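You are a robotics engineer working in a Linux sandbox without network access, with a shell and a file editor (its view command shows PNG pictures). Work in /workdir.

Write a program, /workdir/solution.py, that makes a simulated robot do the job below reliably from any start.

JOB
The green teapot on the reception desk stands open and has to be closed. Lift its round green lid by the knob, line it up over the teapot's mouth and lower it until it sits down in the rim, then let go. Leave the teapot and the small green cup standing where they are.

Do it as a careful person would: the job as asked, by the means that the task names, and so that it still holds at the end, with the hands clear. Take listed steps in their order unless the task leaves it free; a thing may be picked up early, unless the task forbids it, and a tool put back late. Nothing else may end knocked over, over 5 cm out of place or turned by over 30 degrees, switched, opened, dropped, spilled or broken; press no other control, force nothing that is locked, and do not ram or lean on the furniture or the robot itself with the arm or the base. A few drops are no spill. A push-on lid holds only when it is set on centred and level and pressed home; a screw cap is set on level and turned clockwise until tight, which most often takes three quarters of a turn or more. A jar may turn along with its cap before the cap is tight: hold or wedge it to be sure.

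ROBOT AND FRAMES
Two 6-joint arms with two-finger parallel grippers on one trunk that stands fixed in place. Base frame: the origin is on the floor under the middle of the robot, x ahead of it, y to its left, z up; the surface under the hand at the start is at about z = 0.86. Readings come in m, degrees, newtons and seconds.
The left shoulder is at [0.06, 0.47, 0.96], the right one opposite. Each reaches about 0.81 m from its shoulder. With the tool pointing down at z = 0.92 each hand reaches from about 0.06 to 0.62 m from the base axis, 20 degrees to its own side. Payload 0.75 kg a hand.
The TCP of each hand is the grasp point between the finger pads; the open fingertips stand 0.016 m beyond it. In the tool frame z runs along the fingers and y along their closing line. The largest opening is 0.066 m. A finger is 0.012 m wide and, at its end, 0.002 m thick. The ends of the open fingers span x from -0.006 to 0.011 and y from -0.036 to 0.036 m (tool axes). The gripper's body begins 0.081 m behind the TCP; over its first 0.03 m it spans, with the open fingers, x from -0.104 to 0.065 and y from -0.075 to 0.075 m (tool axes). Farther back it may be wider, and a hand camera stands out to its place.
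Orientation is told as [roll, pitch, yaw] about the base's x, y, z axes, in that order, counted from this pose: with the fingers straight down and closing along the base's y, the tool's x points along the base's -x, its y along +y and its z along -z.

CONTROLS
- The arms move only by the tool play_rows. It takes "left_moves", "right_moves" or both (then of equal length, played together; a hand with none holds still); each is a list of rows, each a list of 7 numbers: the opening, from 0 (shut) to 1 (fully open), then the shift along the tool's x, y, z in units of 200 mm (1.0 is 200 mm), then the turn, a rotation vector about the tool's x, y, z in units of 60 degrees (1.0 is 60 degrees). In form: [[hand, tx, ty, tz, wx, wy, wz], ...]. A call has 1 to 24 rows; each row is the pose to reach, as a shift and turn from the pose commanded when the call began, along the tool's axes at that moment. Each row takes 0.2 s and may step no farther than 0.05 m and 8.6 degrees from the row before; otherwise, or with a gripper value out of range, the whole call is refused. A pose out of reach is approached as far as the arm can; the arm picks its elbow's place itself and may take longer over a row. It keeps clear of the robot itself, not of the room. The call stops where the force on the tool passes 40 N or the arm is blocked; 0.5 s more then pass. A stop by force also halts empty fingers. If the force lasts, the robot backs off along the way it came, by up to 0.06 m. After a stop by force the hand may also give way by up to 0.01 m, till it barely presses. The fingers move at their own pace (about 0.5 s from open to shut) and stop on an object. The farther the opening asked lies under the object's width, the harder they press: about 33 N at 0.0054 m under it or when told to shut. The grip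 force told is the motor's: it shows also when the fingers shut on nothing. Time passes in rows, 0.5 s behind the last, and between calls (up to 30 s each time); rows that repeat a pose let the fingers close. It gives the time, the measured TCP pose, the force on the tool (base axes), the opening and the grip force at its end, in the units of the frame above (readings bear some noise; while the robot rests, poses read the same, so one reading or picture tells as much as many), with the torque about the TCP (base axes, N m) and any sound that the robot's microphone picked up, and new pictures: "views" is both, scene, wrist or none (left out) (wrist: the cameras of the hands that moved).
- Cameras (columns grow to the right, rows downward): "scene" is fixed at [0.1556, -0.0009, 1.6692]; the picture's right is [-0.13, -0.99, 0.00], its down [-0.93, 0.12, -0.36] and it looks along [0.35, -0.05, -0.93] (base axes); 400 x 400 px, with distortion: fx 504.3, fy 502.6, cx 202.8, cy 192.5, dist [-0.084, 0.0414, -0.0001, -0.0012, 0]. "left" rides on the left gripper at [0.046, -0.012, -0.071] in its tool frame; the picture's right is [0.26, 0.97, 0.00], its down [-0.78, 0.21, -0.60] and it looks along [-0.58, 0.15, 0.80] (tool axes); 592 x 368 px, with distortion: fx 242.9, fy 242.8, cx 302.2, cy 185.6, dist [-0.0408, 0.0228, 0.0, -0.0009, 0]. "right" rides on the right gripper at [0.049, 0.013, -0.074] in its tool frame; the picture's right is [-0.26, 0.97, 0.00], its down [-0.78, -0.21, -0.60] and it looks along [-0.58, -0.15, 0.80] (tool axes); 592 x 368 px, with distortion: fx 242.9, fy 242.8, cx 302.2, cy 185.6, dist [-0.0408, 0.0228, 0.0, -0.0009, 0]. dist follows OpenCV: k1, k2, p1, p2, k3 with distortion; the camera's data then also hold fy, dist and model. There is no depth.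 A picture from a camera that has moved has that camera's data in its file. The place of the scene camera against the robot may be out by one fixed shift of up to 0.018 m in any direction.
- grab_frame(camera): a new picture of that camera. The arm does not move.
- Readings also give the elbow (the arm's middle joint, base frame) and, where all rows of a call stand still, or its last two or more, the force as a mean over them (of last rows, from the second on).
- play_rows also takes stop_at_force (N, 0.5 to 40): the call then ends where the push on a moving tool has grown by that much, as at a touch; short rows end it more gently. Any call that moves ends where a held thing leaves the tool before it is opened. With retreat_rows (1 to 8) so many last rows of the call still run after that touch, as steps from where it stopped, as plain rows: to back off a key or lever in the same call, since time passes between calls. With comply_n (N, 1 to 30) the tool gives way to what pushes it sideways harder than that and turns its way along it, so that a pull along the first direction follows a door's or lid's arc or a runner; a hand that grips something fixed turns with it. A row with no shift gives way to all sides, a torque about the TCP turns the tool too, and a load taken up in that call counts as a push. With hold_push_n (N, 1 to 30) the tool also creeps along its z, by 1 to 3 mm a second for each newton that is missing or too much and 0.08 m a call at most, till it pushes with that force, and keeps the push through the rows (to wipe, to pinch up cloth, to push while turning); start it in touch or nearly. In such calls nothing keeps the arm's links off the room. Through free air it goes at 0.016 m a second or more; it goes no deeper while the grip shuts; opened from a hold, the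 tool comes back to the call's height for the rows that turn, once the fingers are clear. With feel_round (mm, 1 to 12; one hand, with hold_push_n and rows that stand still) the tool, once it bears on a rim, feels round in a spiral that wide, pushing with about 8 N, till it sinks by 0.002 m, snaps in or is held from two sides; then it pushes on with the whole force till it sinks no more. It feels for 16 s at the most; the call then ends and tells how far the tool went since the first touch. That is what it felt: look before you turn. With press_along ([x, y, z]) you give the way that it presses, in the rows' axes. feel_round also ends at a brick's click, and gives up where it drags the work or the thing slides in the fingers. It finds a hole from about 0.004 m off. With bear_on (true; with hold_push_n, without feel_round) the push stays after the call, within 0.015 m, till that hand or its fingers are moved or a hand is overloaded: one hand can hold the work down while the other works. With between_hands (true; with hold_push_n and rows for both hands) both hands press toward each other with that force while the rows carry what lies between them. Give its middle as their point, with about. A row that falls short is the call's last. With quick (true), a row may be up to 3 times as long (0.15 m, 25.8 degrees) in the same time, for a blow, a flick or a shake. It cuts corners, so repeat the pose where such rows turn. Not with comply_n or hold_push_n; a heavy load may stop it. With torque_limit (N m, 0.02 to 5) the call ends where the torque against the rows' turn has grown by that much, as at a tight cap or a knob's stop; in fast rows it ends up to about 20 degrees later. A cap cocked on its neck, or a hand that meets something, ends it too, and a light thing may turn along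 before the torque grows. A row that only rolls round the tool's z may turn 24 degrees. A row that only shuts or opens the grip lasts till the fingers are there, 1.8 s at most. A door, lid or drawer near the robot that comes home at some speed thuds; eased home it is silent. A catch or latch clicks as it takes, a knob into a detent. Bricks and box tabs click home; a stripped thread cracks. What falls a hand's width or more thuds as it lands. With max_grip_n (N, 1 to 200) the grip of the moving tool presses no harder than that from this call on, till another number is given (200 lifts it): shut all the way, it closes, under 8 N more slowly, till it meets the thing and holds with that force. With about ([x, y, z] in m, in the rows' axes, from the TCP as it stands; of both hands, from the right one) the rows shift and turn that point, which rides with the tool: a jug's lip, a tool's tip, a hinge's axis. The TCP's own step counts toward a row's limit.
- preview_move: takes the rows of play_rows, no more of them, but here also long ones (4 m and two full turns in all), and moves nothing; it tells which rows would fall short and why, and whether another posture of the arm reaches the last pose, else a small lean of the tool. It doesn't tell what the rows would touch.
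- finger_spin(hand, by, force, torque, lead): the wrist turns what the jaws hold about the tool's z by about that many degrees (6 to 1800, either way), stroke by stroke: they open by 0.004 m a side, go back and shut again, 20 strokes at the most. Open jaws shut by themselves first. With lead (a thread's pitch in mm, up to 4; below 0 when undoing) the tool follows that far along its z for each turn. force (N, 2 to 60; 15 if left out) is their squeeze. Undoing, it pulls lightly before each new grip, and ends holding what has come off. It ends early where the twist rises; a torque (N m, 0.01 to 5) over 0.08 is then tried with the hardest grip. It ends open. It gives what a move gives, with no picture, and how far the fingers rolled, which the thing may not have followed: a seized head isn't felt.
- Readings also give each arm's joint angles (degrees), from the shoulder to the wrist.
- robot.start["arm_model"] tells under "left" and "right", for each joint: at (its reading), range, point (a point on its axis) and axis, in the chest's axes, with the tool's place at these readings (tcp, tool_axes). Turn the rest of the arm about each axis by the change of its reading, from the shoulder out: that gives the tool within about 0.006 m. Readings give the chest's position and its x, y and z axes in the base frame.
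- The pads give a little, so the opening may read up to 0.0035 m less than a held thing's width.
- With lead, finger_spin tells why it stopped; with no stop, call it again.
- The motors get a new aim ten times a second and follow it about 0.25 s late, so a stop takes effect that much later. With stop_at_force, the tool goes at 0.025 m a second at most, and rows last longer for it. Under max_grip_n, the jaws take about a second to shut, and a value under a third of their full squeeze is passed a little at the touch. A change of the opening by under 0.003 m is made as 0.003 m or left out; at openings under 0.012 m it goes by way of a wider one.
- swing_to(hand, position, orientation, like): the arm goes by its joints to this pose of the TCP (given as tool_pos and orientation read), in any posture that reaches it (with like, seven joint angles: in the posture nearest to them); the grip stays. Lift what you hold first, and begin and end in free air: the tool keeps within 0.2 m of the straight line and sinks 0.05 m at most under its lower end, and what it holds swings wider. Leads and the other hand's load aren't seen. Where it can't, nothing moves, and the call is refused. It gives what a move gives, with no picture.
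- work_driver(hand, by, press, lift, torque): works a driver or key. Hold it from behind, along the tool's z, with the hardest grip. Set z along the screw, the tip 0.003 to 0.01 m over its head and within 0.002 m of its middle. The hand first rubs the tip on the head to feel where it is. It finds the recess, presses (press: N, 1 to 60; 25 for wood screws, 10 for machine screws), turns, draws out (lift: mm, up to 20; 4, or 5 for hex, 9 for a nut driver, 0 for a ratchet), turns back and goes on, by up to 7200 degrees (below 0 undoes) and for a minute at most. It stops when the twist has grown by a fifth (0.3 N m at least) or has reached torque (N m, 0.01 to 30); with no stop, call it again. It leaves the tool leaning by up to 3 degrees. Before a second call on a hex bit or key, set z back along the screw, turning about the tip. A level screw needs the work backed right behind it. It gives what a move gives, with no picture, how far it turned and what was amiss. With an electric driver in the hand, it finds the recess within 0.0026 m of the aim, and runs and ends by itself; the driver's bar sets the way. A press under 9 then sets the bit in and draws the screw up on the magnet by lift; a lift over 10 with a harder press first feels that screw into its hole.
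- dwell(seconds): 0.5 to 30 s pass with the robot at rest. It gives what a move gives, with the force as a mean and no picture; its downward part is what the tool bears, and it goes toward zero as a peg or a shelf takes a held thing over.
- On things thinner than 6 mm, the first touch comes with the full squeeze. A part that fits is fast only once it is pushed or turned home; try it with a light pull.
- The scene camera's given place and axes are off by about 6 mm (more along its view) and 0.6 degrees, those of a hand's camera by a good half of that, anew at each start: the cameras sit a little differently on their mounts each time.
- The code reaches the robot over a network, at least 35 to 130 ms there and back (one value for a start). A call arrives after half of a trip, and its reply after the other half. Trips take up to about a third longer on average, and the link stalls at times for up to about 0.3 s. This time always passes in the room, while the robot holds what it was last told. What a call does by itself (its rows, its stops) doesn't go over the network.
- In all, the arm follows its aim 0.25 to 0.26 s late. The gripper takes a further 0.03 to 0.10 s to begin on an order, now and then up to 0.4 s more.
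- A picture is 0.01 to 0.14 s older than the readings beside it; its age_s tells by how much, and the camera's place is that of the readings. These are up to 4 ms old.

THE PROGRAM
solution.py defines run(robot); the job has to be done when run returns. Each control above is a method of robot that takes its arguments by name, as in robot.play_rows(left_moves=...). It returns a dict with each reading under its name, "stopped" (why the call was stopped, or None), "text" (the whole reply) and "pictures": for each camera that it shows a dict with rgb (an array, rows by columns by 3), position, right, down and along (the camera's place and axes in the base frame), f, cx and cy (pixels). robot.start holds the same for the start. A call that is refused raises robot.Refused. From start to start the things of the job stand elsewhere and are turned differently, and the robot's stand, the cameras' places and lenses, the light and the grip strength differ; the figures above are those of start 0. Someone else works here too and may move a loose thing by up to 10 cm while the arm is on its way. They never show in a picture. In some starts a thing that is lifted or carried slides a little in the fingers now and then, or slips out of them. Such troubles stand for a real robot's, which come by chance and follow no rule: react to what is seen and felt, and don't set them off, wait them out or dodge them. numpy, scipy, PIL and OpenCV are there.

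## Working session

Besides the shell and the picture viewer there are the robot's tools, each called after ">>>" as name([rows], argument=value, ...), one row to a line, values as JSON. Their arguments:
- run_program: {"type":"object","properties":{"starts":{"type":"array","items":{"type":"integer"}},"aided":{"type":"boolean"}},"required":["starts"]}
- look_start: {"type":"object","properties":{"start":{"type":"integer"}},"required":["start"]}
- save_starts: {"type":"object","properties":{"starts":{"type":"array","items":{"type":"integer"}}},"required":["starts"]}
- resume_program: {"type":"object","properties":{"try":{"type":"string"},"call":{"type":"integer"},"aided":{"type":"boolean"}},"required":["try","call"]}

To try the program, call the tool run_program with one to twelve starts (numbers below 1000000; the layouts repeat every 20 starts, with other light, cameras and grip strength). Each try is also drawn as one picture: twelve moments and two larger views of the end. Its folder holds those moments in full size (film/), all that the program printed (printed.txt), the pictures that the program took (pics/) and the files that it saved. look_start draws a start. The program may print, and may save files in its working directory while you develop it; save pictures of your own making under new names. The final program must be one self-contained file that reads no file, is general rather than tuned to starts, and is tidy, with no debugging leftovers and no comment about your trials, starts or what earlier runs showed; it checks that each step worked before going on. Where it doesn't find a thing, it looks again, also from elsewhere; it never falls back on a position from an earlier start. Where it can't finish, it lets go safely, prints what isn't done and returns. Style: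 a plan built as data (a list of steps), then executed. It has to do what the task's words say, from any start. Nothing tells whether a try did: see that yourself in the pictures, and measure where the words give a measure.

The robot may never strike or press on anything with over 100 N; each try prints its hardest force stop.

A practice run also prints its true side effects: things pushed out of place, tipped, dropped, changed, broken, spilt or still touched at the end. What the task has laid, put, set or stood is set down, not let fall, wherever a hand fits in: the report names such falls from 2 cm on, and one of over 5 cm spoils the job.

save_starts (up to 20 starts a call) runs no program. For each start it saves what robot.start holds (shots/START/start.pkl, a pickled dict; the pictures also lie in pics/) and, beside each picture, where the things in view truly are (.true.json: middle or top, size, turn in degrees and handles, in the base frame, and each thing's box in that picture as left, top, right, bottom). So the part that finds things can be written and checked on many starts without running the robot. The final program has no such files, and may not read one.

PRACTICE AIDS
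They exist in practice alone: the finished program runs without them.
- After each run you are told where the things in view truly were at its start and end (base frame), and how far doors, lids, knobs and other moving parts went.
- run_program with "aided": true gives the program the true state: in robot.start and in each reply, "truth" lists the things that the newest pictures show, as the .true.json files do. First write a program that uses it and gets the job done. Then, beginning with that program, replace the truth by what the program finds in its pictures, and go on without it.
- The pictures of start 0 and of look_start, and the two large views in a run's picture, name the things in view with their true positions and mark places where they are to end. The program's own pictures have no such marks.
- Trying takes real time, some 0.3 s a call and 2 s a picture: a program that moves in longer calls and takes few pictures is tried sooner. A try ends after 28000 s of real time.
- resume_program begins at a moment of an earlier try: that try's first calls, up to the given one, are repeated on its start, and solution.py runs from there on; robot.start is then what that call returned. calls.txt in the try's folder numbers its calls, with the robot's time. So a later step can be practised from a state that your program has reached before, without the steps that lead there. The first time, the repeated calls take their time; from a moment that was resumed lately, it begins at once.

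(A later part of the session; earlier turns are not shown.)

>>> run_program(starts=[103,225,349,473,594,615,736,858,966,1087,1208,1331])

```text
start 103: the program ran to its end; ended at 60 s after 53 calls; force stops 0; side effects: none; picture: runs/023_start103/film.png
truly, at the start (base frame, m): teapot lid middle [0.44, -0.15, 0.88], turned -90.0 degrees; teapot middle [0.51, 0.054, 0.919], turned -90.0 degrees; tea cup middle [0.36, -0.01, 0.888], turned -90.0 degrees; visit card middle [0.35, 0.26, 0.86], turned -87.0 degrees; loyalty stamp middle [0.49, 0.32, 0.899], turned -90.0 degrees; visit card middle [0.35, 0.42, 0.86], turned -90.0 degrees; card terminal cancel button middle [0.575, -0.174, 0.898], slid to -0.0 (shut 0.0, open 0.003); gift card middle [0.65, 0.02, 0.86], turned -85.0 degrees; card terminal enter button middle [0.575, -0.226, 0.898], slid to -0.0 (shut 0.0, open 0.003); treatment timer start button middle [0.693, 0.202, 0.887], slid to -0.0 (shut 0.0, open 0.003); ink pad middle [0.51, 0.46, 0.868], turned -90.0 degrees; card terminal facial key middle [0.61, -0.174, 0.898], slid to -0.0 (shut 0.0, open 0.003); card terminal lash key middle [0.61, -0.2, 0.898], slid to -0.0 (shut 0.0, open 0.003); card terminal nails key middle [0.61, -0.226, 0.898], slid to -0.0 (shut 0.0, open 0.003); timer minutes dial middle [0.71, 0.252, 0.894], turned to 0.0 degrees (shut 0.0, open 180.0); treatment timer middle [0.71, 0.23, 0.872], turned -90.0 degrees
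truly, at the end (base frame, m): teapot lid middle [0.508, 0.05, 0.989], turned -61.0 degrees; teapot middle [0.51, 0.054, 0.919], turned -90.0 degrees; visit card middle [0.35, 0.26, 0.86], turned -87.0 degrees; visit card middle [0.35, 0.42, 0.86], turned -90.0 degrees; loyalty stamp middle [0.49, 0.32, 0.899], turned -90.0 degrees; coin middle [0.496, -0.445, 0.884], turned -90.0 degrees; till one key middle [0.54, -0.545, 1.021], slid to -0.0 (shut 0.0, open 0.002); coin middle [0.496, -0.508, 0.884], turned -90.0 degrees; tea cup middle [0.36, -0.01, 0.888], turned -90.0 degrees; card terminal enter button middle [0.575, -0.226, 0.898], slid to -0.0 (shut 0.0, open 0.003); till five key middle [0.563, -0.569, 1.028], slid to -0.0 (shut 0.0, open 0.002); card terminal cancel button middle [0.575, -0.174, 0.898], slid to -0.0 (shut 0.0, open 0.003); coin middle [0.496, -0.57, 0.884], turned -90.0 degrees; card terminal nails key middle [0.61, -0.226, 0.898], slid to -0.0 (shut 0.0, open 0.003); card terminal lash key middle [0.61, -0.2, 0.898], slid to -0.0 (shut 0.0, open 0.003); card terminal facial key middle [0.61, -0.174, 0.898], slid to -0.0 (shut 0.0, open 0.003)
truly, parts that move: card terminal cancel button slides from 0 (shut) to 3 (open) mm: -0 at the start, -0 to -0 on the way, -0 at the end; card terminal enter button slides from 0 (shut) to 3 (open) mm: -0 at the start, -0 to -0 on the way, -0 at the end; treatment timer start button slides from 0 (shut) to 3 (open) mm: -0 at the start, -0 to -0 on the way, -0 at the end; card terminal facial key slides from 0 (shut) to 3 (open) mm: -0 at the start, -0 to -0 on the way, -0 at the end; card terminal lash key slides from 0 (shut) to 3 (open) mm: -0 at the start, -0 to -0 on the way, -0 at the end; card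 terminal nails key slides from 0 (shut) to 3 (open) mm: -0 at the start, -0 to -0 on the way, -0 at the end; timer minutes dial turns from 0 (shut) to 180 (open) degrees: 0 at the start, 0 to 0 on the way, 0 at the end; sample drawer slides from 0 (shut) to 390 (open) mm: 0 at the start, 0 to 0 on the way, 0 at the end
The lid sits in the teapot's rim.

start 225: the program ran to its end; ended at 69 s after 58 calls; force stops 2, the hardest at 40 N; side effects: none; picture: runs/023_start225/film.png
truly, at the start (base frame, m): teapot lid middle [0.49, -0.15, 0.88], turned -90.0 degrees; teapot middle [0.56, 0.053, 0.919], turned -90.0 degrees; tea cup middle [0.41, -0.01, 0.888], turned -90.0 degrees; visit card middle [0.4, 0.26, 0.86], turned -87.0 degrees; card terminal enter button middle [0.625, -0.226, 0.898], slid to -0.0 (shut 0.0, open 0.003); card terminal cancel button middle [0.625, -0.174, 0.898], slid to -0.0 (shut 0.0, open 0.003); card terminal nails key middle [0.66, -0.226, 0.898], slid to -0.0 (shut 0.0, open 0.003); card terminal lash key middle [0.66, -0.2, 0.898], slid to -0.0 (shut 0.0, open 0.003); card terminal facial key middle [0.66, -0.174, 0.898], slid to -0.0 (shut 0.0, open 0.003); card terminal middle [0.7, -0.2, 0.878], turned -90.0 degrees; sample drawer middle [0.526, -0.1, 0.719], slid to 0.0 (shut 0.0, open 0.39); loyalty stamp middle [0.54, 0.32, 0.899], turned -90.0 degrees; till one key middle [0.59, -0.545, 1.021], slid to -0.0 (shut 0.0, open 0.002); visit card middle [0.4, 0.42, 0.86], turned -90.0 degrees
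truly, at the end (base frame, m): teapot lid middle [0.561, 0.053, 0.989], turned -46.0 degrees; teapot middle [0.56, 0.053, 0.919], turned -90.0 degrees; visit card middle [0.4, 0.26, 0.86], turned -87.0 degrees; visit card middle [0.4, 0.42, 0.86], turned -90.0 degrees; loyalty stamp middle [0.54, 0.32, 0.899], turned -90.0 degrees; tea cup middle [0.41, -0.01, 0.888], turned -90.0 degrees; ink pad middle [0.56, 0.46, 0.868], turned -90.0 degrees; card terminal enter button middle [0.625, -0.226, 0.898], slid to -0.0 (shut 0.0, open 0.003)
truly, parts that move: card terminal enter button slides from 0 (shut) to 3 (open) mm: -0 at the start, -0 to -0 on the way, -0 at the end; card terminal cancel button slides from 0 (shut) to 3 (open) mm: -0 at the start, -0 to -0 on the way, -0 at the end; card terminal nails key slides from 0 (shut) to 3 (open) mm: -0 at the start, -0 to -0 on the way, -0 at the end; card terminal lash key slides from 0 (shut) to 3 (open) mm: -0 at the start, -0 to -0 on the way, -0 at the end; card terminal facial key slides from 0 (shut) to 3 (open) mm: -0 at the start, -0 to -0 on the way, -0 at the end; sample drawer slides from 0 (shut) to 390 (open) mm: 0 at the start, 0 to 0 on the way, 0 at the end; till one key slides from 0 (shut) to 2 (open) mm: -0 at the start, -0 to -0 on the way, -0 at the end; treatment timer start button slides from 0 (shut) to 3 (open) mm: -0 at the start, -0 to -0 on the way, -0 at the end
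The lid sits in the teapot's rim.

start 349: the program ran to its end; ended at 69 s after 52 calls; force stops 0; side effects: none; picture: runs/023_start349/film.png
truly, at the start (base frame, m): teapot lid middle [0.49, -0.15, 0.88], turned -90.0 degrees; teapot middle [0.56, 0.053, 0.919], turned -90.0 degrees; tea cup middle [0.41, -0.01, 0.888], turned -90.0 degrees; visit card middle [0.4, 0.26, 0.86], turned -87.0 degrees; card terminal enter button middle [0.625, -0.226, 0.898], slid to -0.0 (shut 0.0, open 0.003); card terminal cancel button middle [0.625, -0.174, 0.898], slid to -0.0 (shut 0.0, open 0.003); card terminal nails key middle [0.66, -0.226, 0.898], slid to -0.0 (shut 0.0, open 0.003); card terminal lash key middle [0.66, -0.2, 0.898], slid to -0.0 (shut 0.0, open 0.003); card terminal facial key middle [0.66, -0.174, 0.898], slid to -0.0 (shut 0.0, open 0.003); loyalty stamp middle [0.54, 0.32, 0.899], turned -90.0 degrees; card terminal middle [0.7, -0.2, 0.878], turned -90.0 degrees; visit card middle [0.4, 0.42, 0.86], turned -90.0 degrees; till one key middle [0.59, -0.545, 1.021], slid to -0.0 (shut 0.0, open 0.002); sample drawer middle [0.526, -0.1, 0.719], slid to 0.0 (shut 0.0, open 0.39)
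truly, at the end (base frame, m): teapot lid middle [0.56, 0.052, 0.989], turned -115.0 degrees; teapot middle [0.56, 0.053, 0.919], turned -90.0 degrees; visit card middle [0.4, 0.26, 0.86], turned -87.0 degrees; visit card middle [0.4, 0.42, 0.86], turned -90.0 degrees; loyalty stamp middle [0.54, 0.32, 0.899], turned -90.0 degrees; tea cup middle [0.41, -0.01, 0.888], turned -90.0 degrees; ink pad middle [0.56, 0.46, 0.868], turned -90.0 degrees
truly, parts that move: card terminal enter button slides from 0 (shut) to 3 (open) mm: -0 at the start, -0 to -0 on the way, -0 at the end; card terminal cancel button slides from 0 (shut) to 3 (open) mm: -0 at the start, -0 to -0 on the way, -0 at the end; card terminal nails key slides from 0 (shut) to 3 (open) mm: -0 at the start, -0 to -0 on the way, -0 at the end; card terminal lash key slides from 0 (shut) to 3 (open) mm: -0 at the start, -0 to -0 on the way, -0 at the end; card terminal facial key slides from 0 (shut) to 3 (open) mm: -0 at the start, -0 to -0 on the way, -0 at the end; till one key slides from 0 (shut) to 2 (open) mm: -0 at the start, -0 to -0 on the way, -0 at the end; sample drawer slides from 0 (shut) to 390 (open) mm: 0 at the start, 0 to 0 on the way, 0 at the end; till cash drawer slides from 0 (shut) to 300 (open) mm: 0 at the start, 0 to 0 on the way, 0 at the end
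The lid sits in the teapot's rim.

start 473: the program ran to its end; ended at 57 s after 45 calls; force stops 0; side effects: none; picture: runs/023_start473/film.png
truly, at the start (base frame, m): teapot lid middle [0.39, -0.05, 0.88], turned -90.0 degrees; teapot middle [0.46, 0.153, 0.919], turned -90.0 degrees; tea cup middle [0.31, 0.09, 0.888], turned -90.0 degrees; visit card middle [0.3, 0.36, 0.86], turned -87.0 degrees; card terminal cancel button middle [0.525, -0.074, 0.898], slid to -0.0 (shut 0.0, open 0.003); loyalty stamp middle [0.44, 0.42, 0.899], turned -90.0 degrees; card terminal enter button middle [0.525, -0.126, 0.898], slid to -0.0 (shut 0.0, open 0.003); card terminal facial key middle [0.56, -0.074, 0.898], slid to -0.0 (shut 0.0, open 0.003); card terminal lash key middle [0.56, -0.1, 0.898], slid to -0.0 (shut 0.0, open 0.003); card terminal nails key middle [0.56, -0.126, 0.898], slid to -0.0 (shut 0.0, open 0.003); gift card middle [0.6, 0.12, 0.86], turned -85.0 degrees; card terminal middle [0.6, -0.1, 0.878], turned -90.0 degrees; treatment timer start button middle [0.643, 0.302, 0.887], slid to -0.0 (shut 0.0, open 0.003); sample drawer middle [0.426, 0.0, 0.719], slid to 0.0 (shut 0.0, open 0.39); visit card middle [0.3, 0.52, 0.86], turned -90.0 degrees; timer minutes dial middle [0.66, 0.352, 0.894], turned to 0.0 degrees (shut 0.0, open 180.0)
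truly, at the end (base frame, m): teapot lid middle [0.458, 0.148, 0.989], turned -73.0 degrees; teapot middle [0.46, 0.153, 0.919], turned -90.0 degrees; visit card middle [0.3, 0.36, 0.86], turned -87.0 degrees; coin middle [0.446, -0.345, 0.884], turned -90.0 degrees; tea cup middle [0.31, 0.09, 0.888], turned -90.0 degrees; coin middle [0.446, -0.408, 0.884], turned -90.0 degrees; visit card middle [0.3, 0.52, 0.86], turned -90.0 degrees; coin middle [0.446, -0.47, 0.884], turned -90.0 degrees; till cash key middle [0.467, -0.589, 1.014], slid to -0.0 (shut 0.0, open 0.002); till cash drawer middle [0.515, -0.47, 0.896], slid to 0.0 (shut 0.0, open 0.3); card terminal enter button middle [0.525, -0.126, 0.898], slid to -0.0 (shut 0.0, open 0.003); card terminal nails key middle [0.56, -0.126, 0.898], slid to -0.0 (shut 0.0, open 0.003); card terminal cancel button middle [0.525, -0.074, 0.898], slid to -0.0 (shut 0.0, open 0.003); card terminal lash key middle [0.56, -0.1, 0.898], slid to -0.0 (shut 0.0, open 0.003)
truly, parts that move: card terminal cancel button slides from 0 (shut) to 3 (open) mm: -0 at the start, -0 to -0 on the way, -0 at the end; card terminal enter button slides from 0 (shut) to 3 (open) mm: -0 at the start, -0 to -0 on the way, -0 at the end; card terminal facial key slides from 0 (shut) to 3 (open) mm: -0 at the start, -0 to -0 on the way, -0 at the end; card terminal lash key slides from 0 (shut) to 3 (open) mm: -0 at the start, -0 to -0 on the way, -0 at the end; card terminal nails key slides from 0 (shut) to 3 (open) mm: -0 at the start, -0 to -0 on the way, -0 at the end; treatment timer start button slides from 0 (shut) to 3 (open) mm: -0 at the start, -0 to -0 on the way, -0 at the end; sample drawer slides from 0 (shut) to 390 (open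) mm: 0 at the start, 0 to 0 on the way, 0 at the end; timer minutes dial turns from 0 (shut) to 180 (open) degrees: 0 at the start, 0 to 0 on the way, 0 at the end
The lid sits in the teapot's rim.

start 594: the program ran to its end; ended at 62 s after 50 calls; force stops 0; side effects: none; picture: runs/023_start594/film.png
truly, at the start (base frame, m): teapot lid middle [0.49, -0.2, 0.88], turned -90.0 degrees; teapot middle [0.56, 0.003, 0.919], turned -90.0 degrees; tea cup middle [0.41, -0.06, 0.888], turned -90.0 degrees; visit card middle [0.4, 0.21, 0.86], turned -87.0 degrees; loyalty stamp middle [0.54, 0.27, 0.899], turned -90.0 degrees; card terminal cancel button middle [0.625, -0.224, 0.898], slid to -0.0 (shut 0.0, open 0.003); card terminal enter button middle [0.625, -0.276, 0.898], slid to -0.0 (shut 0.0, open 0.003); visit card middle [0.4, 0.37, 0.86], turned -90.0 degrees; card terminal facial key middle [0.66, -0.224, 0.898], slid to -0.0 (shut 0.0, open 0.003); card terminal lash key middle [0.66, -0.25, 0.898], slid to -0.0 (shut 0.0, open 0.003); card terminal nails key middle [0.66, -0.276, 0.898], slid to -0.0 (shut 0.0, open 0.003); sample drawer middle [0.526, -0.15, 0.719], slid to 0.0 (shut 0.0, open 0.39)
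truly, at the end (base frame, m): teapot lid middle [0.56, 0.0, 0.989], turned -59.0 degrees; teapot middle [0.56, 0.003, 0.919], turned -90.0 degrees; visit card middle [0.4, 0.21, 0.86], turned -87.0 degrees; loyalty stamp middle [0.54, 0.27, 0.899], turned -90.0 degrees; tea cup middle [0.41, -0.06, 0.888], turned -90.0 degrees; card terminal enter button middle [0.625, -0.276, 0.898], slid to -0.0 (shut 0.0, open 0.003); card terminal cancel button middle [0.625, -0.224, 0.898], slid to -0.0 (shut 0.0, open 0.003)
truly, parts that move: card terminal cancel button slides from 0 (shut) to 3 (open) mm: -0 at the start, -0 to -0 on the way, -0 at the end; card terminal enter button slides from 0 (shut) to 3 (open) mm: -0 at the start, -0 to -0 on the way, -0 at the end; card terminal facial key slides from 0 (shut) to 3 (open) mm: -0 at the start, -0 to -0 on the way, -0 at the end; card terminal lash key slides from 0 (shut) to 3 (open) mm: -0 at the start, -0 to -0 on the way, -0 at the end; card terminal nails key slides from 0 (shut) to 3 (open) mm: -0 at the start, -0 to -0 on the way, -0 at the end; sample drawer slides from 0 (shut) to 390 (open) mm: 0 at the start, 0 to 0 on the way, 0 at the end; treatment timer start button slides from 0 (shut) to 3 (open) mm: -0 at the start, -0 to -0 on the way, -0 at the end; timer minutes dial turns from 0 (shut) to 180 (open) degrees: 0 at the start, 0 to 0 on the way, 0 at the end
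The lid sits in the teapot's rim.

start 615: the program ran to its end; ended at 61 s after 48 calls; force stops 0; side effects: none; picture: runs/023_start615/film.png
truly, at the start (base frame, m): teapot lid middle [0.44, -0.1, 0.88], turned -90.0 degrees; teapot middle [0.51, 0.104, 0.919], turned -90.0 degrees; tea cup middle [0.36, 0.04, 0.888], turned -90.0 degrees; card terminal cancel button middle [0.575, -0.124, 0.898], slid to -0.0 (shut 0.0, open 0.003); card terminal enter button middle [0.575, -0.176, 0.898], slid to -0.0 (shut 0.0, open 0.003); card terminal facial key middle [0.61, -0.124, 0.898], slid to -0.0 (shut 0.0, open 0.003); card terminal lash key middle [0.61, -0.15, 0.898], slid to -0.0 (shut 0.0, open 0.003); card terminal nails key middle [0.61, -0.176, 0.898], slid to -0.0 (shut 0.0, open 0.003); visit card middle [0.35, 0.31, 0.86], turned -87.0 degrees; card terminal middle [0.65, -0.15, 0.878], turned -90.0 degrees; sample drawer middle [0.476, -0.05, 0.719], slid to 0.0 (shut 0.0, open 0.39); loyalty stamp middle [0.49, 0.37, 0.899], turned -90.0 degrees; gift card middle [0.65, 0.07, 0.86], turned -85.0 degrees; visit card middle [0.35, 0.47, 0.86], turned -90.0 degrees
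truly, at the end (base frame, m): teapot lid middle [0.509, 0.098, 0.989], turned -53.0 degrees; teapot middle [0.51, 0.104, 0.919], turned -90.0 degrees; visit card middle [0.35, 0.31, 0.86], turned -87.0 degrees; visit card middle [0.35, 0.47, 0.86], turned -90.0 degrees; loyalty stamp middle [0.49, 0.37, 0.899], turned -90.0 degrees; coin middle [0.496, -0.395, 0.884], turned -90.0 degrees; tea cup middle [0.36, 0.04, 0.888], turned -90.0 degrees; coin middle [0.496, -0.458, 0.884], turned -90.0 degrees; coin middle [0.496, -0.52, 0.884], turned -90.0 degrees; card terminal enter button middle [0.575, -0.176, 0.898], slid to -0.0 (shut 0.0, open 0.003); card terminal cancel button middle [0.575, -0.124, 0.898], slid to -0.0 (shut 0.0, open 0.003); till cash drawer middle [0.565, -0.52, 0.896], slid to 0.0 (shut 0.0, open 0.3)
truly, parts that move: card terminal cancel button slides from 0 (shut) to 3 (open) mm: -0 at the start, -0 to -0 on the way, -0 at the end; card terminal enter button slides from 0 (shut) to 3 (open) mm: -0 at the start, -0 to -0 on the way, -0 at the end; card terminal facial key slides from 0 (shut) to 3 (open) mm: -0 at the start, -0 to -0 on the way, -0 at the end; card terminal lash key slides from 0 (shut) to 3 (open) mm: -0 at the start, -0 to -0 on the way, -0 at the end; card terminal nails key slides from 0 (shut) to 3 (open) mm: -0 at the start, -0 to -0 on the way, -0 at the end; sample drawer slides from 0 (shut) to 390 (open) mm: 0 at the start, 0 to 0 on the way, 0 at the end; till cash drawer slides from 0 (shut) to 300 (open) mm: 0 at the start, 0 to 0 on the way, 0 at the end; timer minutes dial turns from 0 (shut) to 180 (open) degrees: 0 at the start, 0 to 0 on the way, 0 at the end
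The lid sits in the teapot's rim.

start 736: the program ran to its end; ended at 84 s after 75 calls; force stops 0; side effects: none; picture: runs/023_start736/film.png
truly, at the start (base frame, m): teapot lid middle [0.49, -0.15, 0.88], turned -90.0 degrees; teapot middle [0.56, 0.053, 0.919], turned -90.0 degrees; tea cup middle [0.41, -0.01, 0.888], turned -90.0 degrees; visit card middle [0.4, 0.26, 0.86], turned -87.0 degrees; card terminal enter button middle [0.625, -0.226, 0.898], slid to -0.0 (shut 0.0, open 0.003); card terminal cancel button middle [0.625, -0.174, 0.898], slid to -0.0 (shut 0.0, open 0.003); loyalty stamp middle [0.54, 0.32, 0.899], turned -90.0 degrees; card terminal nails key middle [0.66, -0.226, 0.898], slid to -0.0 (shut 0.0, open 0.003); card terminal lash key middle [0.66, -0.2, 0.898], slid to -0.0 (shut 0.0, open 0.003); card terminal facial key middle [0.66, -0.174, 0.898], slid to -0.0 (shut 0.0, open 0.003); visit card middle [0.4, 0.42, 0.86], turned -90.0 degrees; card terminal middle [0.7, -0.2, 0.878], turned -90.0 degrees; sample drawer middle [0.526, -0.1, 0.719], slid to 0.0 (shut 0.0, open 0.39); gift card middle [0.7, 0.02, 0.86], turned -85.0 degrees; ink pad middle [0.56, 0.46, 0.868], turned -90.0 degrees
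truly, at the end (base frame, m): teapot lid middle [0.558, 0.05, 0.989], turned -48.0 degrees; teapot middle [0.56, 0.053, 0.919], turned -90.0 degrees; visit card middle [0.4, 0.26, 0.86], turned -87.0 degrees; visit card middle [0.4, 0.42, 0.86], turned -90.0 degrees; loyalty stamp middle [0.54, 0.32, 0.899], turned -90.0 degrees; tea cup middle [0.41, -0.01, 0.888], turned -90.0 degrees; ink pad middle [0.56, 0.46, 0.868], turned -90.0 degrees; card terminal enter button middle [0.625, -0.226, 0.898], slid to -0.0 (shut 0.0, open 0.003)
truly, parts that move: card terminal enter button slides from 0 (shut) to 3 (open) mm: -0 at the start, -0 to -0 on the way, -0 at the end; card terminal cancel button slides from 0 (shut) to 3 (open) mm: -0 at the start, -0 to -0 on the way, -0 at the end; card terminal nails key slides from 0 (shut) to 3 (open) mm: -0 at the start, -0 to -0 on the way, -0 at the end; card terminal lash key slides from 0 (shut) to 3 (open) mm: -0 at the start, -0 to -0 on the way, -0 at the end; card terminal facial key slides from 0 (shut) to 3 (open) mm: -0 at the start, -0 to -0 on the way, -0 at the end; sample drawer slides from 0 (shut) to 390 (open) mm: 0 at the start, 0 to 0 on the way, 0 at the end; till one key slides from 0 (shut) to 2 (open) mm: -0 at the start, -0 to -0 on the way, -0 at the end; treatment timer start button slides from 0 (shut) to 3 (open) mm: -0 at the start, -0 to -0 on the way, -0 at the end
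The lid sits in the teapot's rim.

start 858: the program ran to its end; ended at 73 s after 58 calls; force stops 0; side effects: none; picture: runs/023_start858/film.png
truly, at the start (base frame, m): teapot lid middle [0.39, -0.05, 0.88], turned -90.0 degrees; teapot middle [0.46, 0.153, 0.919], turned -90.0 degrees; tea cup middle [0.31, 0.09, 0.888], turned -90.0 degrees; visit card middle [0.3, 0.36, 0.86], turned -87.0 degrees; loyalty stamp middle [0.44, 0.42, 0.899], turned -90.0 degrees; card terminal cancel button middle [0.525, -0.074, 0.898], slid to -0.0 (shut 0.0, open 0.003); card terminal enter button middle [0.525, -0.126, 0.898], slid to -0.0 (shut 0.0, open 0.003); card terminal facial key middle [0.56, -0.074, 0.898], slid to -0.0 (shut 0.0, open 0.003); card terminal lash key middle [0.56, -0.1, 0.898], slid to -0.0 (shut 0.0, open 0.003); card terminal nails key middle [0.56, -0.126, 0.898], slid to -0.0 (shut 0.0, open 0.003); gift card middle [0.6, 0.12, 0.86], turned -85.0 degrees; treatment timer start button middle [0.643, 0.302, 0.887], slid to -0.0 (shut 0.0, open 0.003); visit card middle [0.3, 0.52, 0.86], turned -90.0 degrees; card terminal middle [0.6, -0.1, 0.878], turned -90.0 degrees; timer minutes dial middle [0.66, 0.352, 0.894], turned to 0.0 degrees (shut 0.0, open 180.0); treatment timer middle [0.66, 0.33, 0.872], turned -90.0 degrees
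truly, at the end (base frame, m): teapot lid middle [0.46, 0.148, 0.989], turned -66.0 degrees; teapot middle [0.46, 0.153, 0.919], turned -90.0 degrees; visit card middle [0.3, 0.36, 0.86], turned -87.0 degrees; loyalty stamp middle [0.44, 0.42, 0.899], turned -90.0 degrees; coin middle [0.446, -0.408, 0.884], turned -90.0 degrees; tea cup middle [0.31, 0.09, 0.888], turned -90.0 degrees; visit card middle [0.3, 0.52, 0.86], turned -90.0 degrees; coin middle [0.446, -0.47, 0.884], turned -90.0 degrees; till cash drawer middle [0.515, -0.47, 0.896], slid to 0.0 (shut 0.0, open 0.3); card terminal enter button middle [0.525, -0.126, 0.898], slid to -0.0 (shut 0.0, open 0.003); ink pad middle [0.46, 0.56, 0.868], turned -90.0 degrees; till void key middle [0.536, -0.589, 1.036], slid to -0.0 (shut 0.0, open 0.002); card terminal nails key middle [0.56, -0.126, 0.898], slid to -0.0 (shut 0.0, open 0.003); card terminal cancel button middle [0.525, -0.074, 0.898], slid to -0.0 (shut 0.0, open 0.003); card terminal lash key middle [0.56, -0.1, 0.898], slid to -0.0 (shut 0.0, open 0.003)
truly, parts that move: card terminal cancel button slides from 0 (shut) to 3 (open) mm: -0 at the start, -0 to -0 on the way, -0 at the end; card terminal enter button slides from 0 (shut) to 3 (open) mm: -0 at the start, -0 to -0 on the way, -0 at the end; card terminal facial key slides from 0 (shut) to 3 (open) mm: -0 at the start, -0 to -0 on the way, -0 at the end; card terminal lash key slides from 0 (shut) to 3 (open) mm: -0 at the start, -0 to -0 on the way, -0 at the end; card terminal nails key slides from 0 (shut) to 3 (open) mm: -0 at the start, -0 to -0 on the way, -0 at the end; treatment timer start button slides from 0 (shut) to 3 (open) mm: -0 at the start, -0 to -0 on the way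, -0 at the end; timer minutes dial turns from 0 (shut) to 180 (open) degrees: 0 at the start, 0 to 0 on the way, 0 at the end; till cash drawer slides from 0 (shut) to 300 (open) mm: 0 at the start, 0 to 0 on the way, 0 at the end
Could not bring the fingers to the lid: the lid is not where it was.
The lid sits in the teapot's rim.

start 966: the program ran to its end; ended at 87 s after 70 calls; force stops 0; side effects: none; picture: runs/023_start966/film.png
truly, at the start (base frame, m): teapot lid middle [0.44, 0.0, 0.88], turned -90.0 degrees; teapot middle [0.51, 0.203, 0.919], turned -90.0 degrees; tea cup middle [0.36, 0.14, 0.888], turned -90.0 degrees; card terminal enter button middle [0.575, -0.076, 0.898], slid to -0.0 (shut 0.0, open 0.003); visit card middle [0.35, 0.41, 0.86], turned -87.0 degrees; card terminal cancel button middle [0.575, -0.024, 0.898], slid to -0.0 (shut 0.0, open 0.003); card terminal nails key middle [0.61, -0.076, 0.898], slid to -0.0 (shut 0.0, open 0.003); card terminal lash key middle [0.61, -0.05, 0.898], slid to -0.0 (shut 0.0, open 0.003); card terminal facial key middle [0.61, -0.024, 0.898], slid to -0.0 (shut 0.0, open 0.003); loyalty stamp middle [0.49, 0.47, 0.899], turned -90.0 degrees; sample drawer middle [0.476, 0.05, 0.719], slid to 0.0 (shut 0.0, open 0.39); card terminal middle [0.65, -0.05, 0.878], turned -90.0 degrees; gift card middle [0.65, 0.17, 0.86], turned -85.0 degrees
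truly, at the end (base frame, m): teapot lid middle [0.513, 0.201, 0.989], turned -60.0 degrees; teapot middle [0.51, 0.203, 0.919], turned -90.0 degrees; visit card middle [0.35, 0.41, 0.86], turned -87.0 degrees; tea cup middle [0.36, 0.14, 0.888], turned -90.0 degrees; coin middle [0.496, -0.295, 0.884], turned -90.0 degrees; loyalty stamp middle [0.49, 0.47, 0.899], turned -90.0 degrees; visit card middle [0.35, 0.57, 0.86], turned -90.0 degrees; till cash drawer middle [0.565, -0.42, 0.896], slid to 0.0 (shut 0.0, open 0.3); till void key middle [0.586, -0.539, 1.036], slid to -0.0 (shut 0.0, open 0.002)
truly, parts that move: card terminal enter button slides from 0 (shut) to 3 (open) mm: -0 at the start, -0 to -0 on the way, -0 at the end; card terminal cancel button slides from 0 (shut) to 3 (open) mm: -0 at the start, -0 to -0 on the way, -0 at the end; card terminal nails key slides from 0 (shut) to 3 (open) mm: -0 at the start, -0 to -0 on the way, -0 at the end; card terminal lash key slides from 0 (shut) to 3 (open) mm: -0 at the start, -0 to -0 on the way, -0 at the end; card terminal facial key slides from 0 (shut) to 3 (open) mm: -0 at the start, -0 to -0 on the way, -0 at the end; sample drawer slides from 0 (shut) to 390 (open) mm: 0 at the start, 0 to 0 on the way, 0 at the end; till cash drawer slides from 0 (shut) to 300 (open) mm: 0 at the start, 0 to 0 on the way, 0 at the end; treatment timer start button slides from 0 (shut) to 3 (open) mm: -0 at the start, -0 to -0 on the way, -0 at the end
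Could not lift the lid by its knob: the left arm fell short: stopped in row 9 (left hand): the held thing left the tool; the commanded pose is now the measured one.
The lid sits in the teapot's rim.

start 1087: the program ran to its end; ended at 59 s after 46 calls; force stops 0; side effects: none; picture: runs/023_start1087/film.png
truly, at the start (base frame, m): teapot lid middle [0.49, -0.1, 0.88], turned -90.0 degrees; teapot middle [0.56, 0.103, 0.919], turned -90.0 degrees; till cash key middle [0.567, -0.639, 1.014], slid to -0.0 (shut 0.0, open 0.002); tea cup middle [0.41, 0.04, 0.888], turned -90.0 degrees; visit card middle [0.4, 0.31, 0.86], turned -87.0 degrees; till void key middle [0.636, -0.639, 1.036], slid to -0.0 (shut 0.0, open 0.002); till one key middle [0.59, -0.495, 1.021], slid to -0.0 (shut 0.0, open 0.002); till five key middle [0.613, -0.519, 1.028], slid to -0.0 (shut 0.0, open 0.002); loyalty stamp middle [0.54, 0.37, 0.899], turned -90.0 degrees; till cash drawer middle [0.615, -0.52, 0.896], slid to 0.0 (shut 0.0, open 0.3); visit card middle [0.4, 0.47, 0.86], turned -90.0 degrees
truly, at the end (base frame, m): teapot lid middle [0.558, 0.098, 0.989], turned -64.0 degrees; teapot middle [0.56, 0.103, 0.919], turned -90.0 degrees; visit card middle [0.4, 0.31, 0.86], turned -87.0 degrees; visit card middle [0.4, 0.47, 0.86], turned -90.0 degrees; loyalty stamp middle [0.54, 0.37, 0.899], turned -90.0 degrees; tea cup middle [0.41, 0.04, 0.888], turned -90.0 degrees; till one key middle [0.59, -0.495, 1.021], slid to -0.0 (shut 0.0, open 0.002); till five key middle [0.613, -0.519, 1.028], slid to -0.0 (shut 0.0, open 0.002); ink pad middle [0.56, 0.51, 0.868], turned -90.0 degrees
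truly, parts that move: till cash key slides from 0 (shut) to 2 (open) mm: -0 at the start, -0 to -0 on the way, -0 at the end; till void key slides from 0 (shut) to 2 (open) mm: -0 at the start, -0 to -0 on the way, -0 at the end; till one key slides from 0 (shut) to 2 (open) mm: -0 at the start, -0 to -0 on the way, -0 at the end; till five key slides from 0 (shut) to 2 (open) mm: -0 at the start, -0 to -0 on the way, -0 at the end; till cash drawer slides from 0 (shut) to 300 (open) mm: 0 at the start, 0 to 0 on the way, 0 at the end; card terminal cancel button slides from 0 (shut) to 3 (open) mm: -0 at the start, -0 to -0 on the way, -0 at the end; card terminal enter button slides from 0 (shut) to 3 (open) mm: -0 at the start, -0 to -0 on the way, -0 at the end; card terminal facial key slides from 0 (shut) to 3 (open) mm: -0 at the start, -0 to -0 on the way, -0 at the end
The lid sits in the teapot's rim.

start 1208: the program ran to its end; ended at 61 s after 50 calls; force stops 0; side effects: none; picture: runs/023_start1208/film.png
truly, at the start (base frame, m): teapot lid middle [0.39, -0.15, 0.88], turned -90.0 degrees; teapot middle [0.46, 0.053, 0.919], turned -90.0 degrees; tea cup middle [0.31, -0.01, 0.888], turned -90.0 degrees; card terminal cancel button middle [0.525, -0.174, 0.898], slid to -0.0 (shut 0.0, open 0.003); card terminal enter button middle [0.525, -0.226, 0.898], slid to -0.0 (shut 0.0, open 0.003); visit card middle [0.3, 0.26, 0.86], turned -87.0 degrees; card terminal facial key middle [0.56, -0.174, 0.898], slid to -0.0 (shut 0.0, open 0.003); card terminal lash key middle [0.56, -0.2, 0.898], slid to -0.0 (shut 0.0, open 0.003); card terminal nails key middle [0.56, -0.226, 0.898], slid to -0.0 (shut 0.0, open 0.003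); card terminal middle [0.6, -0.2, 0.878], turned -90.0 degrees; loyalty stamp middle [0.44, 0.32, 0.899], turned -90.0 degrees; gift card middle [0.6, 0.02, 0.86], turned -85.0 degrees; visit card middle [0.3, 0.42, 0.86], turned -90.0 degrees; treatment timer start button middle [0.643, 0.202, 0.887], slid to -0.0 (shut 0.0, open 0.003)
truly, at the end (base frame, m): teapot lid middle [0.463, 0.051, 0.989], turned -61.0 degrees; teapot middle [0.46, 0.053, 0.919], turned -90.0 degrees; visit card middle [0.3, 0.26, 0.86], turned -87.0 degrees; visit card middle [0.3, 0.42, 0.86], turned -90.0 degrees; loyalty stamp middle [0.44, 0.32, 0.899], turned -90.0 degrees; coin middle [0.446, -0.445, 0.884], turned -90.0 degrees; card terminal enter button middle [0.525, -0.226, 0.898], slid to -0.0 (shut 0.0, open 0.003); coin middle [0.446, -0.508, 0.884], turned -90.0 degrees; tea cup middle [0.31, -0.01, 0.888], turned -90.0 degrees; card terminal cancel button middle [0.525, -0.174, 0.898], slid to -0.0 (shut 0.0, open 0.003); card terminal nails key middle [0.56, -0.226, 0.898], slid to -0.0 (shut 0.0, open 0.003); card terminal lash key middle [0.56, -0.2, 0.898], slid to -0.0 (shut 0.0, open 0.003); card terminal facial key middle [0.56, -0.174, 0.898], slid to -0.0 (shut 0.0, open 0.003); coin middle [0.446, -0.57, 0.884], turned -90.0 degrees; till cash drawer middle [0.515, -0.57, 0.896], slid to 0.0 (shut 0.0, open 0.3); card terminal middle [0.6, -0.2, 0.878], turned -90.0 degrees
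truly, parts that move: card terminal cancel button slides from 0 (shut) to 3 (open) mm: -0 at the start, -0 to -0 on the way, -0 at the end; card terminal enter button slides from 0 (shut) to 3 (open) mm: -0 at the start, -0 to -0 on the way, -0 at the end; card terminal facial key slides from 0 (shut) to 3 (open) mm: -0 at the start, -0 to -0 on the way, -0 at the end; card terminal lash key slides from 0 (shut) to 3 (open) mm: -0 at the start, -0 to -0 on the way, -0 at the end; card terminal nails key slides from 0 (shut) to 3 (open) mm: -0 at the start, -0 to -0 on the way, -0 at the end; treatment timer start button slides from 0 (shut) to 3 (open) mm: -0 at the start, -0 to -0 on the way, -0 at the end; till cash drawer slides from 0 (shut) to 300 (open) mm: 0 at the start, 0 to 0 on the way, 0 at the end; timer minutes dial turns from 0 (shut) to 180 (open) degrees: 0 at the start, 0 to 0 on the way, 0 at the end
The lid sits in the teapot's rim.

start 1331: the program ran to its end; ended at 69 s after 59 calls; force stops 0; side effects: none; picture: runs/023_start1331/film.png
truly, at the start (base frame, m): teapot lid middle [0.39, -0.2, 0.88], turned -90.0 degrees; teapot middle [0.46, 0.003, 0.919], turned -90.0 degrees; tea cup middle [0.31, -0.06, 0.888], turned -90.0 degrees; card terminal enter button middle [0.525, -0.276, 0.898], slid to -0.0 (shut 0.0, open 0.003); card terminal cancel button middle [0.525, -0.224, 0.898], slid to -0.0 (shut 0.0, open 0.003); card terminal nails key middle [0.56, -0.276, 0.898], slid to -0.0 (shut 0.0, open 0.003); card terminal lash key middle [0.56, -0.25, 0.898], slid to -0.0 (shut 0.0, open 0.003); card terminal facial key middle [0.56, -0.224, 0.898], slid to -0.0 (shut 0.0, open 0.003); visit card middle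 [0.3, 0.21, 0.86], turned -87.0 degrees; card terminal middle [0.6, -0.25, 0.878], turned -90.0 degrees; loyalty stamp middle [0.44, 0.27, 0.899], turned -90.0 degrees; till five key middle [0.513, -0.619, 1.028], slid to -0.0 (shut 0.0, open 0.002); till cash drawer middle [0.515, -0.62, 0.896], slid to 0.0 (shut 0.0, open 0.3); gift card middle [0.6, -0.03, 0.86], turned -85.0 degrees; potted orchid middle [0.755, -0.324, 1.055], turned -90.0 degrees; visit card middle [0.3, 0.37, 0.86], turned -90.0 degrees
truly, at the end (base frame, m): teapot lid middle [0.458, 0.0, 0.989], turned -47.0 degrees; teapot middle [0.461, 0.004, 0.919], turned -90.0 degrees; visit card middle [0.3, 0.37, 0.86], turned -90.0 degrees; visit card middle [0.3, 0.21, 0.86], turned -87.0 degrees; loyalty stamp middle [0.44, 0.27, 0.899], turned -90.0 degrees; ink pad middle [0.46, 0.41, 0.868], turned -90.0 degrees; card terminal enter button middle [0.525, -0.276, 0.898], slid to -0.0 (shut 0.0, open 0.003); tea cup middle [0.31, -0.06, 0.888], turned -90.0 degrees; card terminal cancel button middle [0.525, -0.224, 0.898], slid to -0.0 (shut 0.0, open 0.003); till one key middle [0.49, -0.595, 1.021], slid to -0.0 (shut 0.0, open 0.002); card terminal nails key middle [0.56, -0.276, 0.898], slid to -0.0 (shut 0.0, open 0.003); card terminal lash key middle [0.56, -0.25, 0.898], slid to -0.0 (shut 0.0, open 0.003); card terminal facial key middle [0.56, -0.224, 0.898], slid to -0.0 (shut 0.0, open 0.003); till five key middle [0.513, -0.619, 1.028], slid to -0.0 (shut 0.0, open 0.002); card terminal middle [0.6, -0.25, 0.878], turned -90.0 degrees
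truly, parts that move: card terminal enter button slides from 0 (shut) to 3 (open) mm: -0 at the start, -0 to -0 on the way, -0 at the end; card terminal cancel button slides from 0 (shut) to 3 (open) mm: -0 at the start, -0 to -0 on the way, -0 at the end; card terminal nails key slides from 0 (shut) to 3 (open) mm: -0 at the start, -0 to -0 on the way, -0 at the end; card terminal lash key slides from 0 (shut) to 3 (open) mm: -0 at the start, -0 to -0 on the way, -0 at the end; card terminal facial key slides from 0 (shut) to 3 (open) mm: -0 at the start, -0 to -0 on the way, -0 at the end; till five key slides from 0 (shut) to 2 (open) mm: -0 at the start, -0 to -0 on the way, -0 at the end; till cash drawer slides from 0 (shut) to 300 (open) mm: 0 at the start, 0 to 0 on the way, 0 at the end; till one key slides from 0 (shut) to 2 (open) mm: -0 at the start, -0 to -0 on the way, -0 at the end
The lid sits in the teapot's rim.
```

```bash
cd /workdir; cat > dev/ends.py <<'E'
import cv2,glob,sys,numpy as np
ims=[]
for r in sorted(glob.glob(f'runs/{sys.argv[1]}_*'),key=lambda r:int(r.split('start')[1])):
    f=sorted(glob.glob(r+'/pics/*.png'))[-1]; im=cv2.imread(f)[::-1,::-1]; im=cv2.resize(im,(400,249),interpolation=cv2.INTER_AREA)
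    cv2.putText(im,r.split('_')[1],(5,20),0,.7,(0,255,255),2); ims.append(im)
while len(ims)%3: ims.append(ims[0]*0)
cv2.imwrite('pics/ends_%s.png'%sys.argv[1],np.vstack([np.hstack(ims[i:i+3]) for i in range(0,len(ims),3)]))
E
python3 dev/ends.py 023; grep -n -i "stop" runs/023_start225/calls.txt | cut -c1-300; head -3 runs/023_start225/calls.txt | cut -c1-300; cut -c1-70 runs/023_start225/calls.txt | sed -n '18,58p'
```

```text
1 2.8 s play_rows
2 5.0 s play_rows
3 5.1 s grab_frame
18 20.1 s grab_frame
19 21.4 s play_rows
20 21.5 s grab_frame
21 23.2 s play_rows
22 24.6 s play_rows
23 24.7 s grab_frame
24 27.2 s play_rows
25 27.3 s grab_frame
26 30.6 s play_rows
27 31.8 s play_rows
28 33.0 s play_rows
29 36.5 s play_rows
30 36.6 s grab_frame
31 36.8 s grab_frame
32 38.0 s play_rows
33 39.4 s play_rows
34 39.5 s grab_frame
35 41.0 s play_rows
36 41.1 s grab_frame
37 42.8 s play_rows
38 42.9 s grab_frame
39 44.2 s play_rows
40 44.3 s grab_frame
41 45.6 s play_rows
42 45.8 s grab_frame
43 47.4 s play_rows
44 47.6 s grab_frame
45 49.0 s play_rows
46 49.1 s grab_frame
47 50.6 s play_rows
48 50.7 s grab_frame
49 52.2 s play_rows
50 53.6 s play_rows
51 56.3 s play_rows
52 56.4 s grab_frame
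53 58.0 s play_rows
54 61.0 s play_rows
55 63.5 s play_rows
56 63.6 s grab_frame
57 65.2 s play_rows
58 68.6 s play_rows
```

View /workdir/pics/ends_023.png

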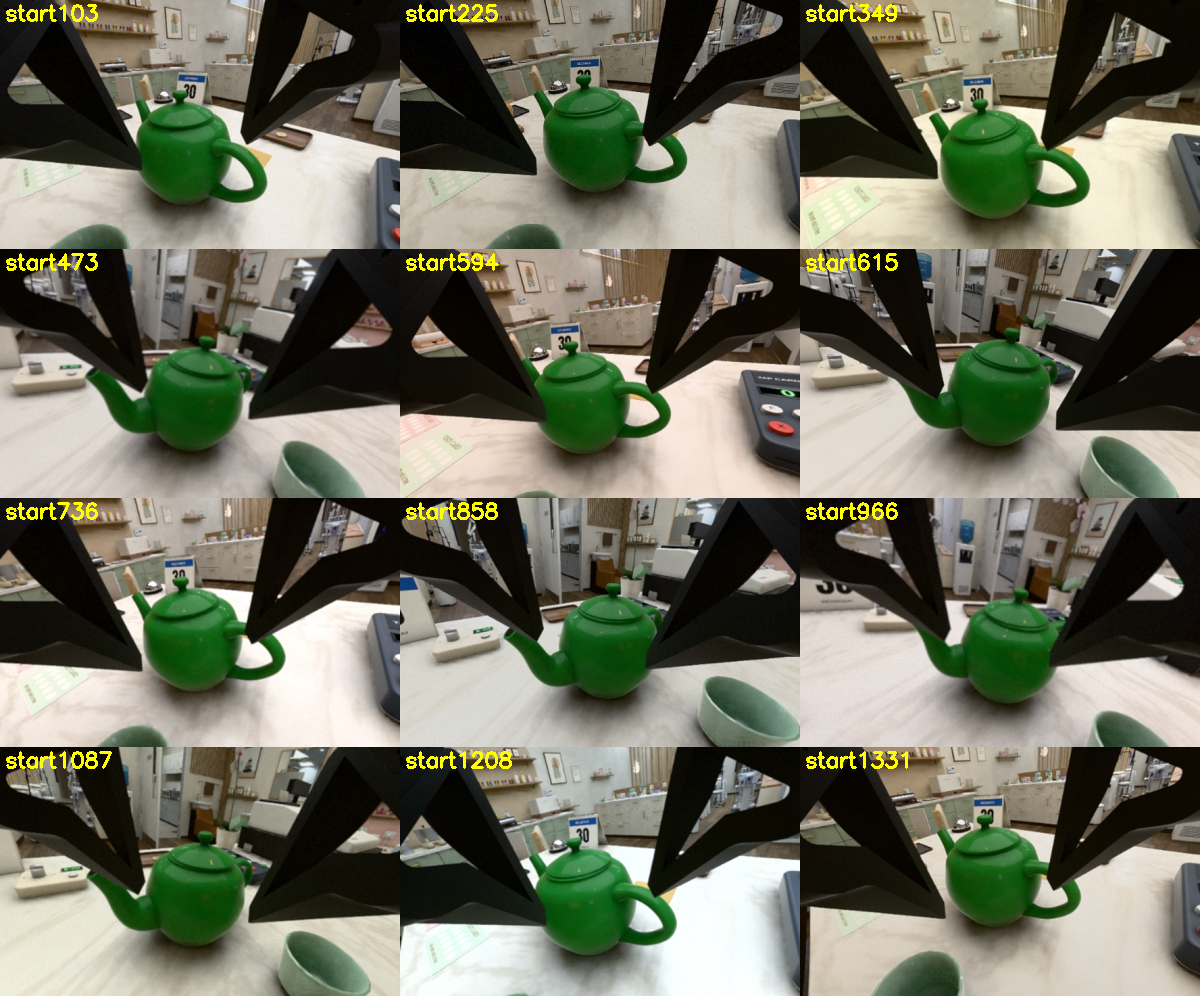

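View /workdir/runs/023_start225/film.png

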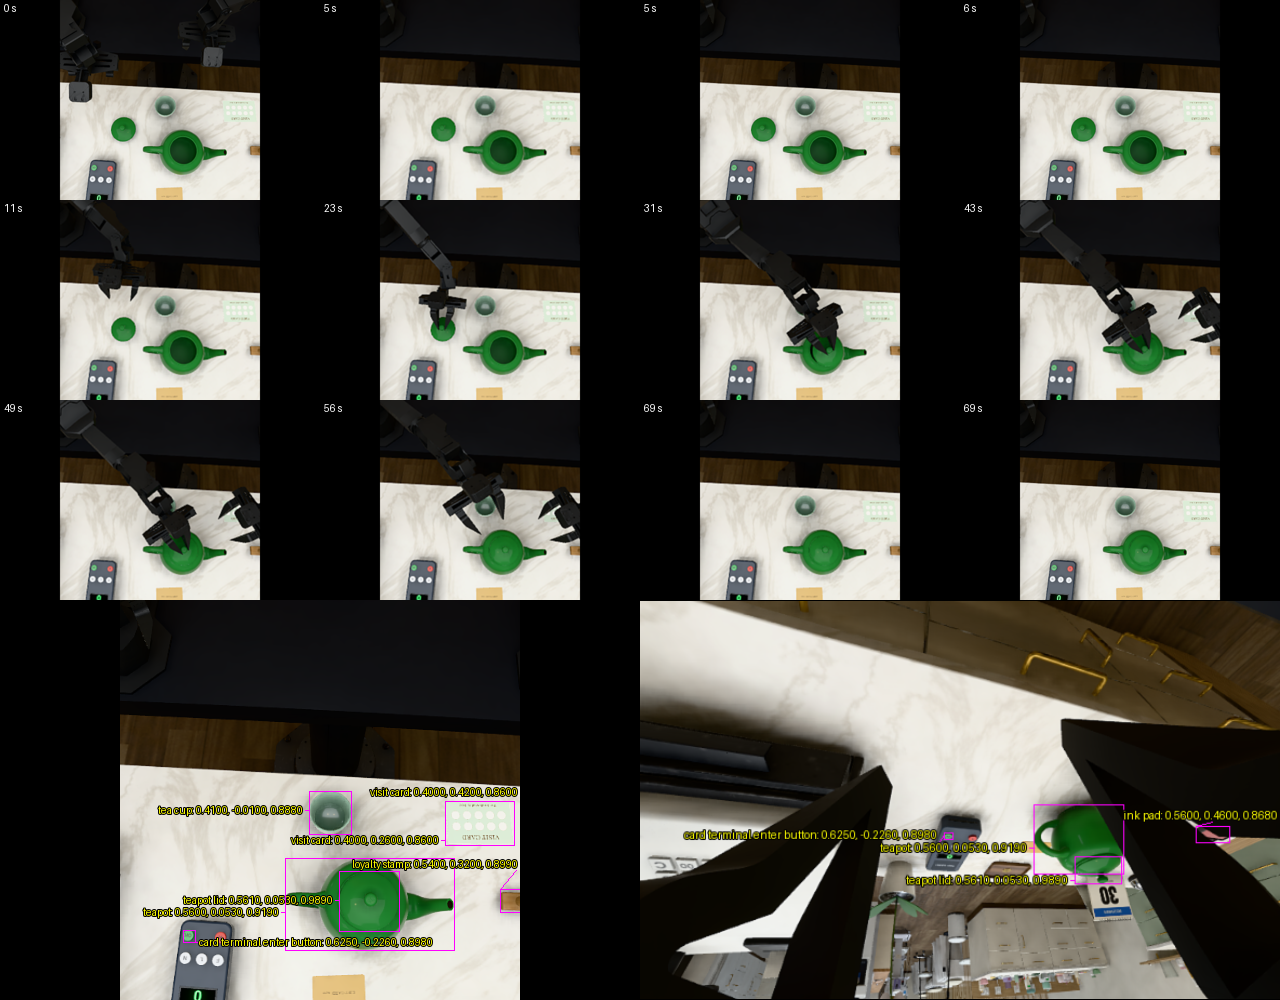

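```bash
cd /workdir; for s in 736 1331 966; do ls runs/023_start$s/pics/*.png | sed 's#.*/##; s/.png//; s/_\(.\).*/\1/' | tr '\n' ' '; echo; done; awk '{printf "%s:%s%s ",$1,$2,substr($4,1,1)}' runs/023_start736/calls.txt
python3 - <<'E'
import cv2,glob,numpy as np
fs=sorted(glob.glob('runs/023_start736/pics/*left.png'))[1:]
ims=[]
im=cv2.imread(fs[-1])[::-1,::-1].astype(int); m=(im[...,1]-np.maximum(im[...,0],im[...,2]))/(im[...,1]+12)>.4; ys,xs=np.nonzero(m); cx=int(np.median(xs)); cy=ys.min()+10
for f in fs:
    im=cv2.imread(f)[::-1,::-1][max(cy-60,0):max(cy-60,0)+120,cx-65:cx+75]; im=cv2.resize(im,None,fx=1.4,fy=1.4); cv2.putText(im,f[-12:-9],(2,14),0,.5,(0,255,255),1); ims.append(im)
while len(ims)%6: ims.append(ims[0]*0)
cv2.imwrite('pics/z736.png',np.vstack([np.hstack(ims[i:i+6]) for i in range(0,len(ims),6)]))
E
```

```text
000l 000r 000s 003s 004s 005s 009r 011r 013r 016r 019r 022r 026l 027l 029l 031l 033l 036l 038l 040l 043l 045l 047l 052l 053l 057l 059l 061l 063l 066l 068l 070l 073l 075l 080l 085r 
000l 000r 000s 004s 005s 006s 009r 012r 014r 016r 019r 022r 025r 029l 030l 032l 034l 036l 039l 041l 043l 046l 048l 050l 053l 055l 057l 062l 068r 
000l 000r 000s 004s 005s 006s 010l 012l 014l 017l 019l 022l 030s 031s 032s 036l 038l 040l 043l 046l 049l 053r 054r 056r 058r 060r 063r 065r 067r 069r 072r 077r 081l 
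1:2.6p 2:4.8p 3:4.9g 4:5.3g 5:5.5g 6:8.8p 7:10.6p 8:10.7g 9:12.5p 10:12.8g 11:14.5p 12:14.6g 13:16.5p 14:16.6g 15:18.3p 16:19.8p 17:19.9g 18:22.4p 19:22.5g 20:25.8p 21:29.0p 22:29.1g 23:29.3g 24:30.8p 25:30.9g 26:32.2p 27:32.3g 28:33.8p 29:33.9g 30:35.6p 31:35.8g 32:37.5p 33:37.6g 34:39.3p 35:39.4g 36:41.0p 37:41.2g 38:42.8p 39:42.9g 40:44.4p 41:44.5g 42:46.6p 43:48.0p 44:49.5p 45:49.6g 46:49.8g 47:51.0p 48:52.3p 49:52.4g 50:53.9p 51:54.0g 52:55.7p 53:55.8g 54:57.1p 55:57.2g 56:58.5p 57:58.6g 58:60.3p 59:60.4g 60:62.1p 61:62.2g 62:63.9p 63:64.0g 64:65.4p 65:65.5g 66:67.2p 67:68.6p 68:71.3p 69:71.4g 70:72.8p 71:75.8p 72:78.4p 73:78.6g 74:80.2p 75:83.6p 
```

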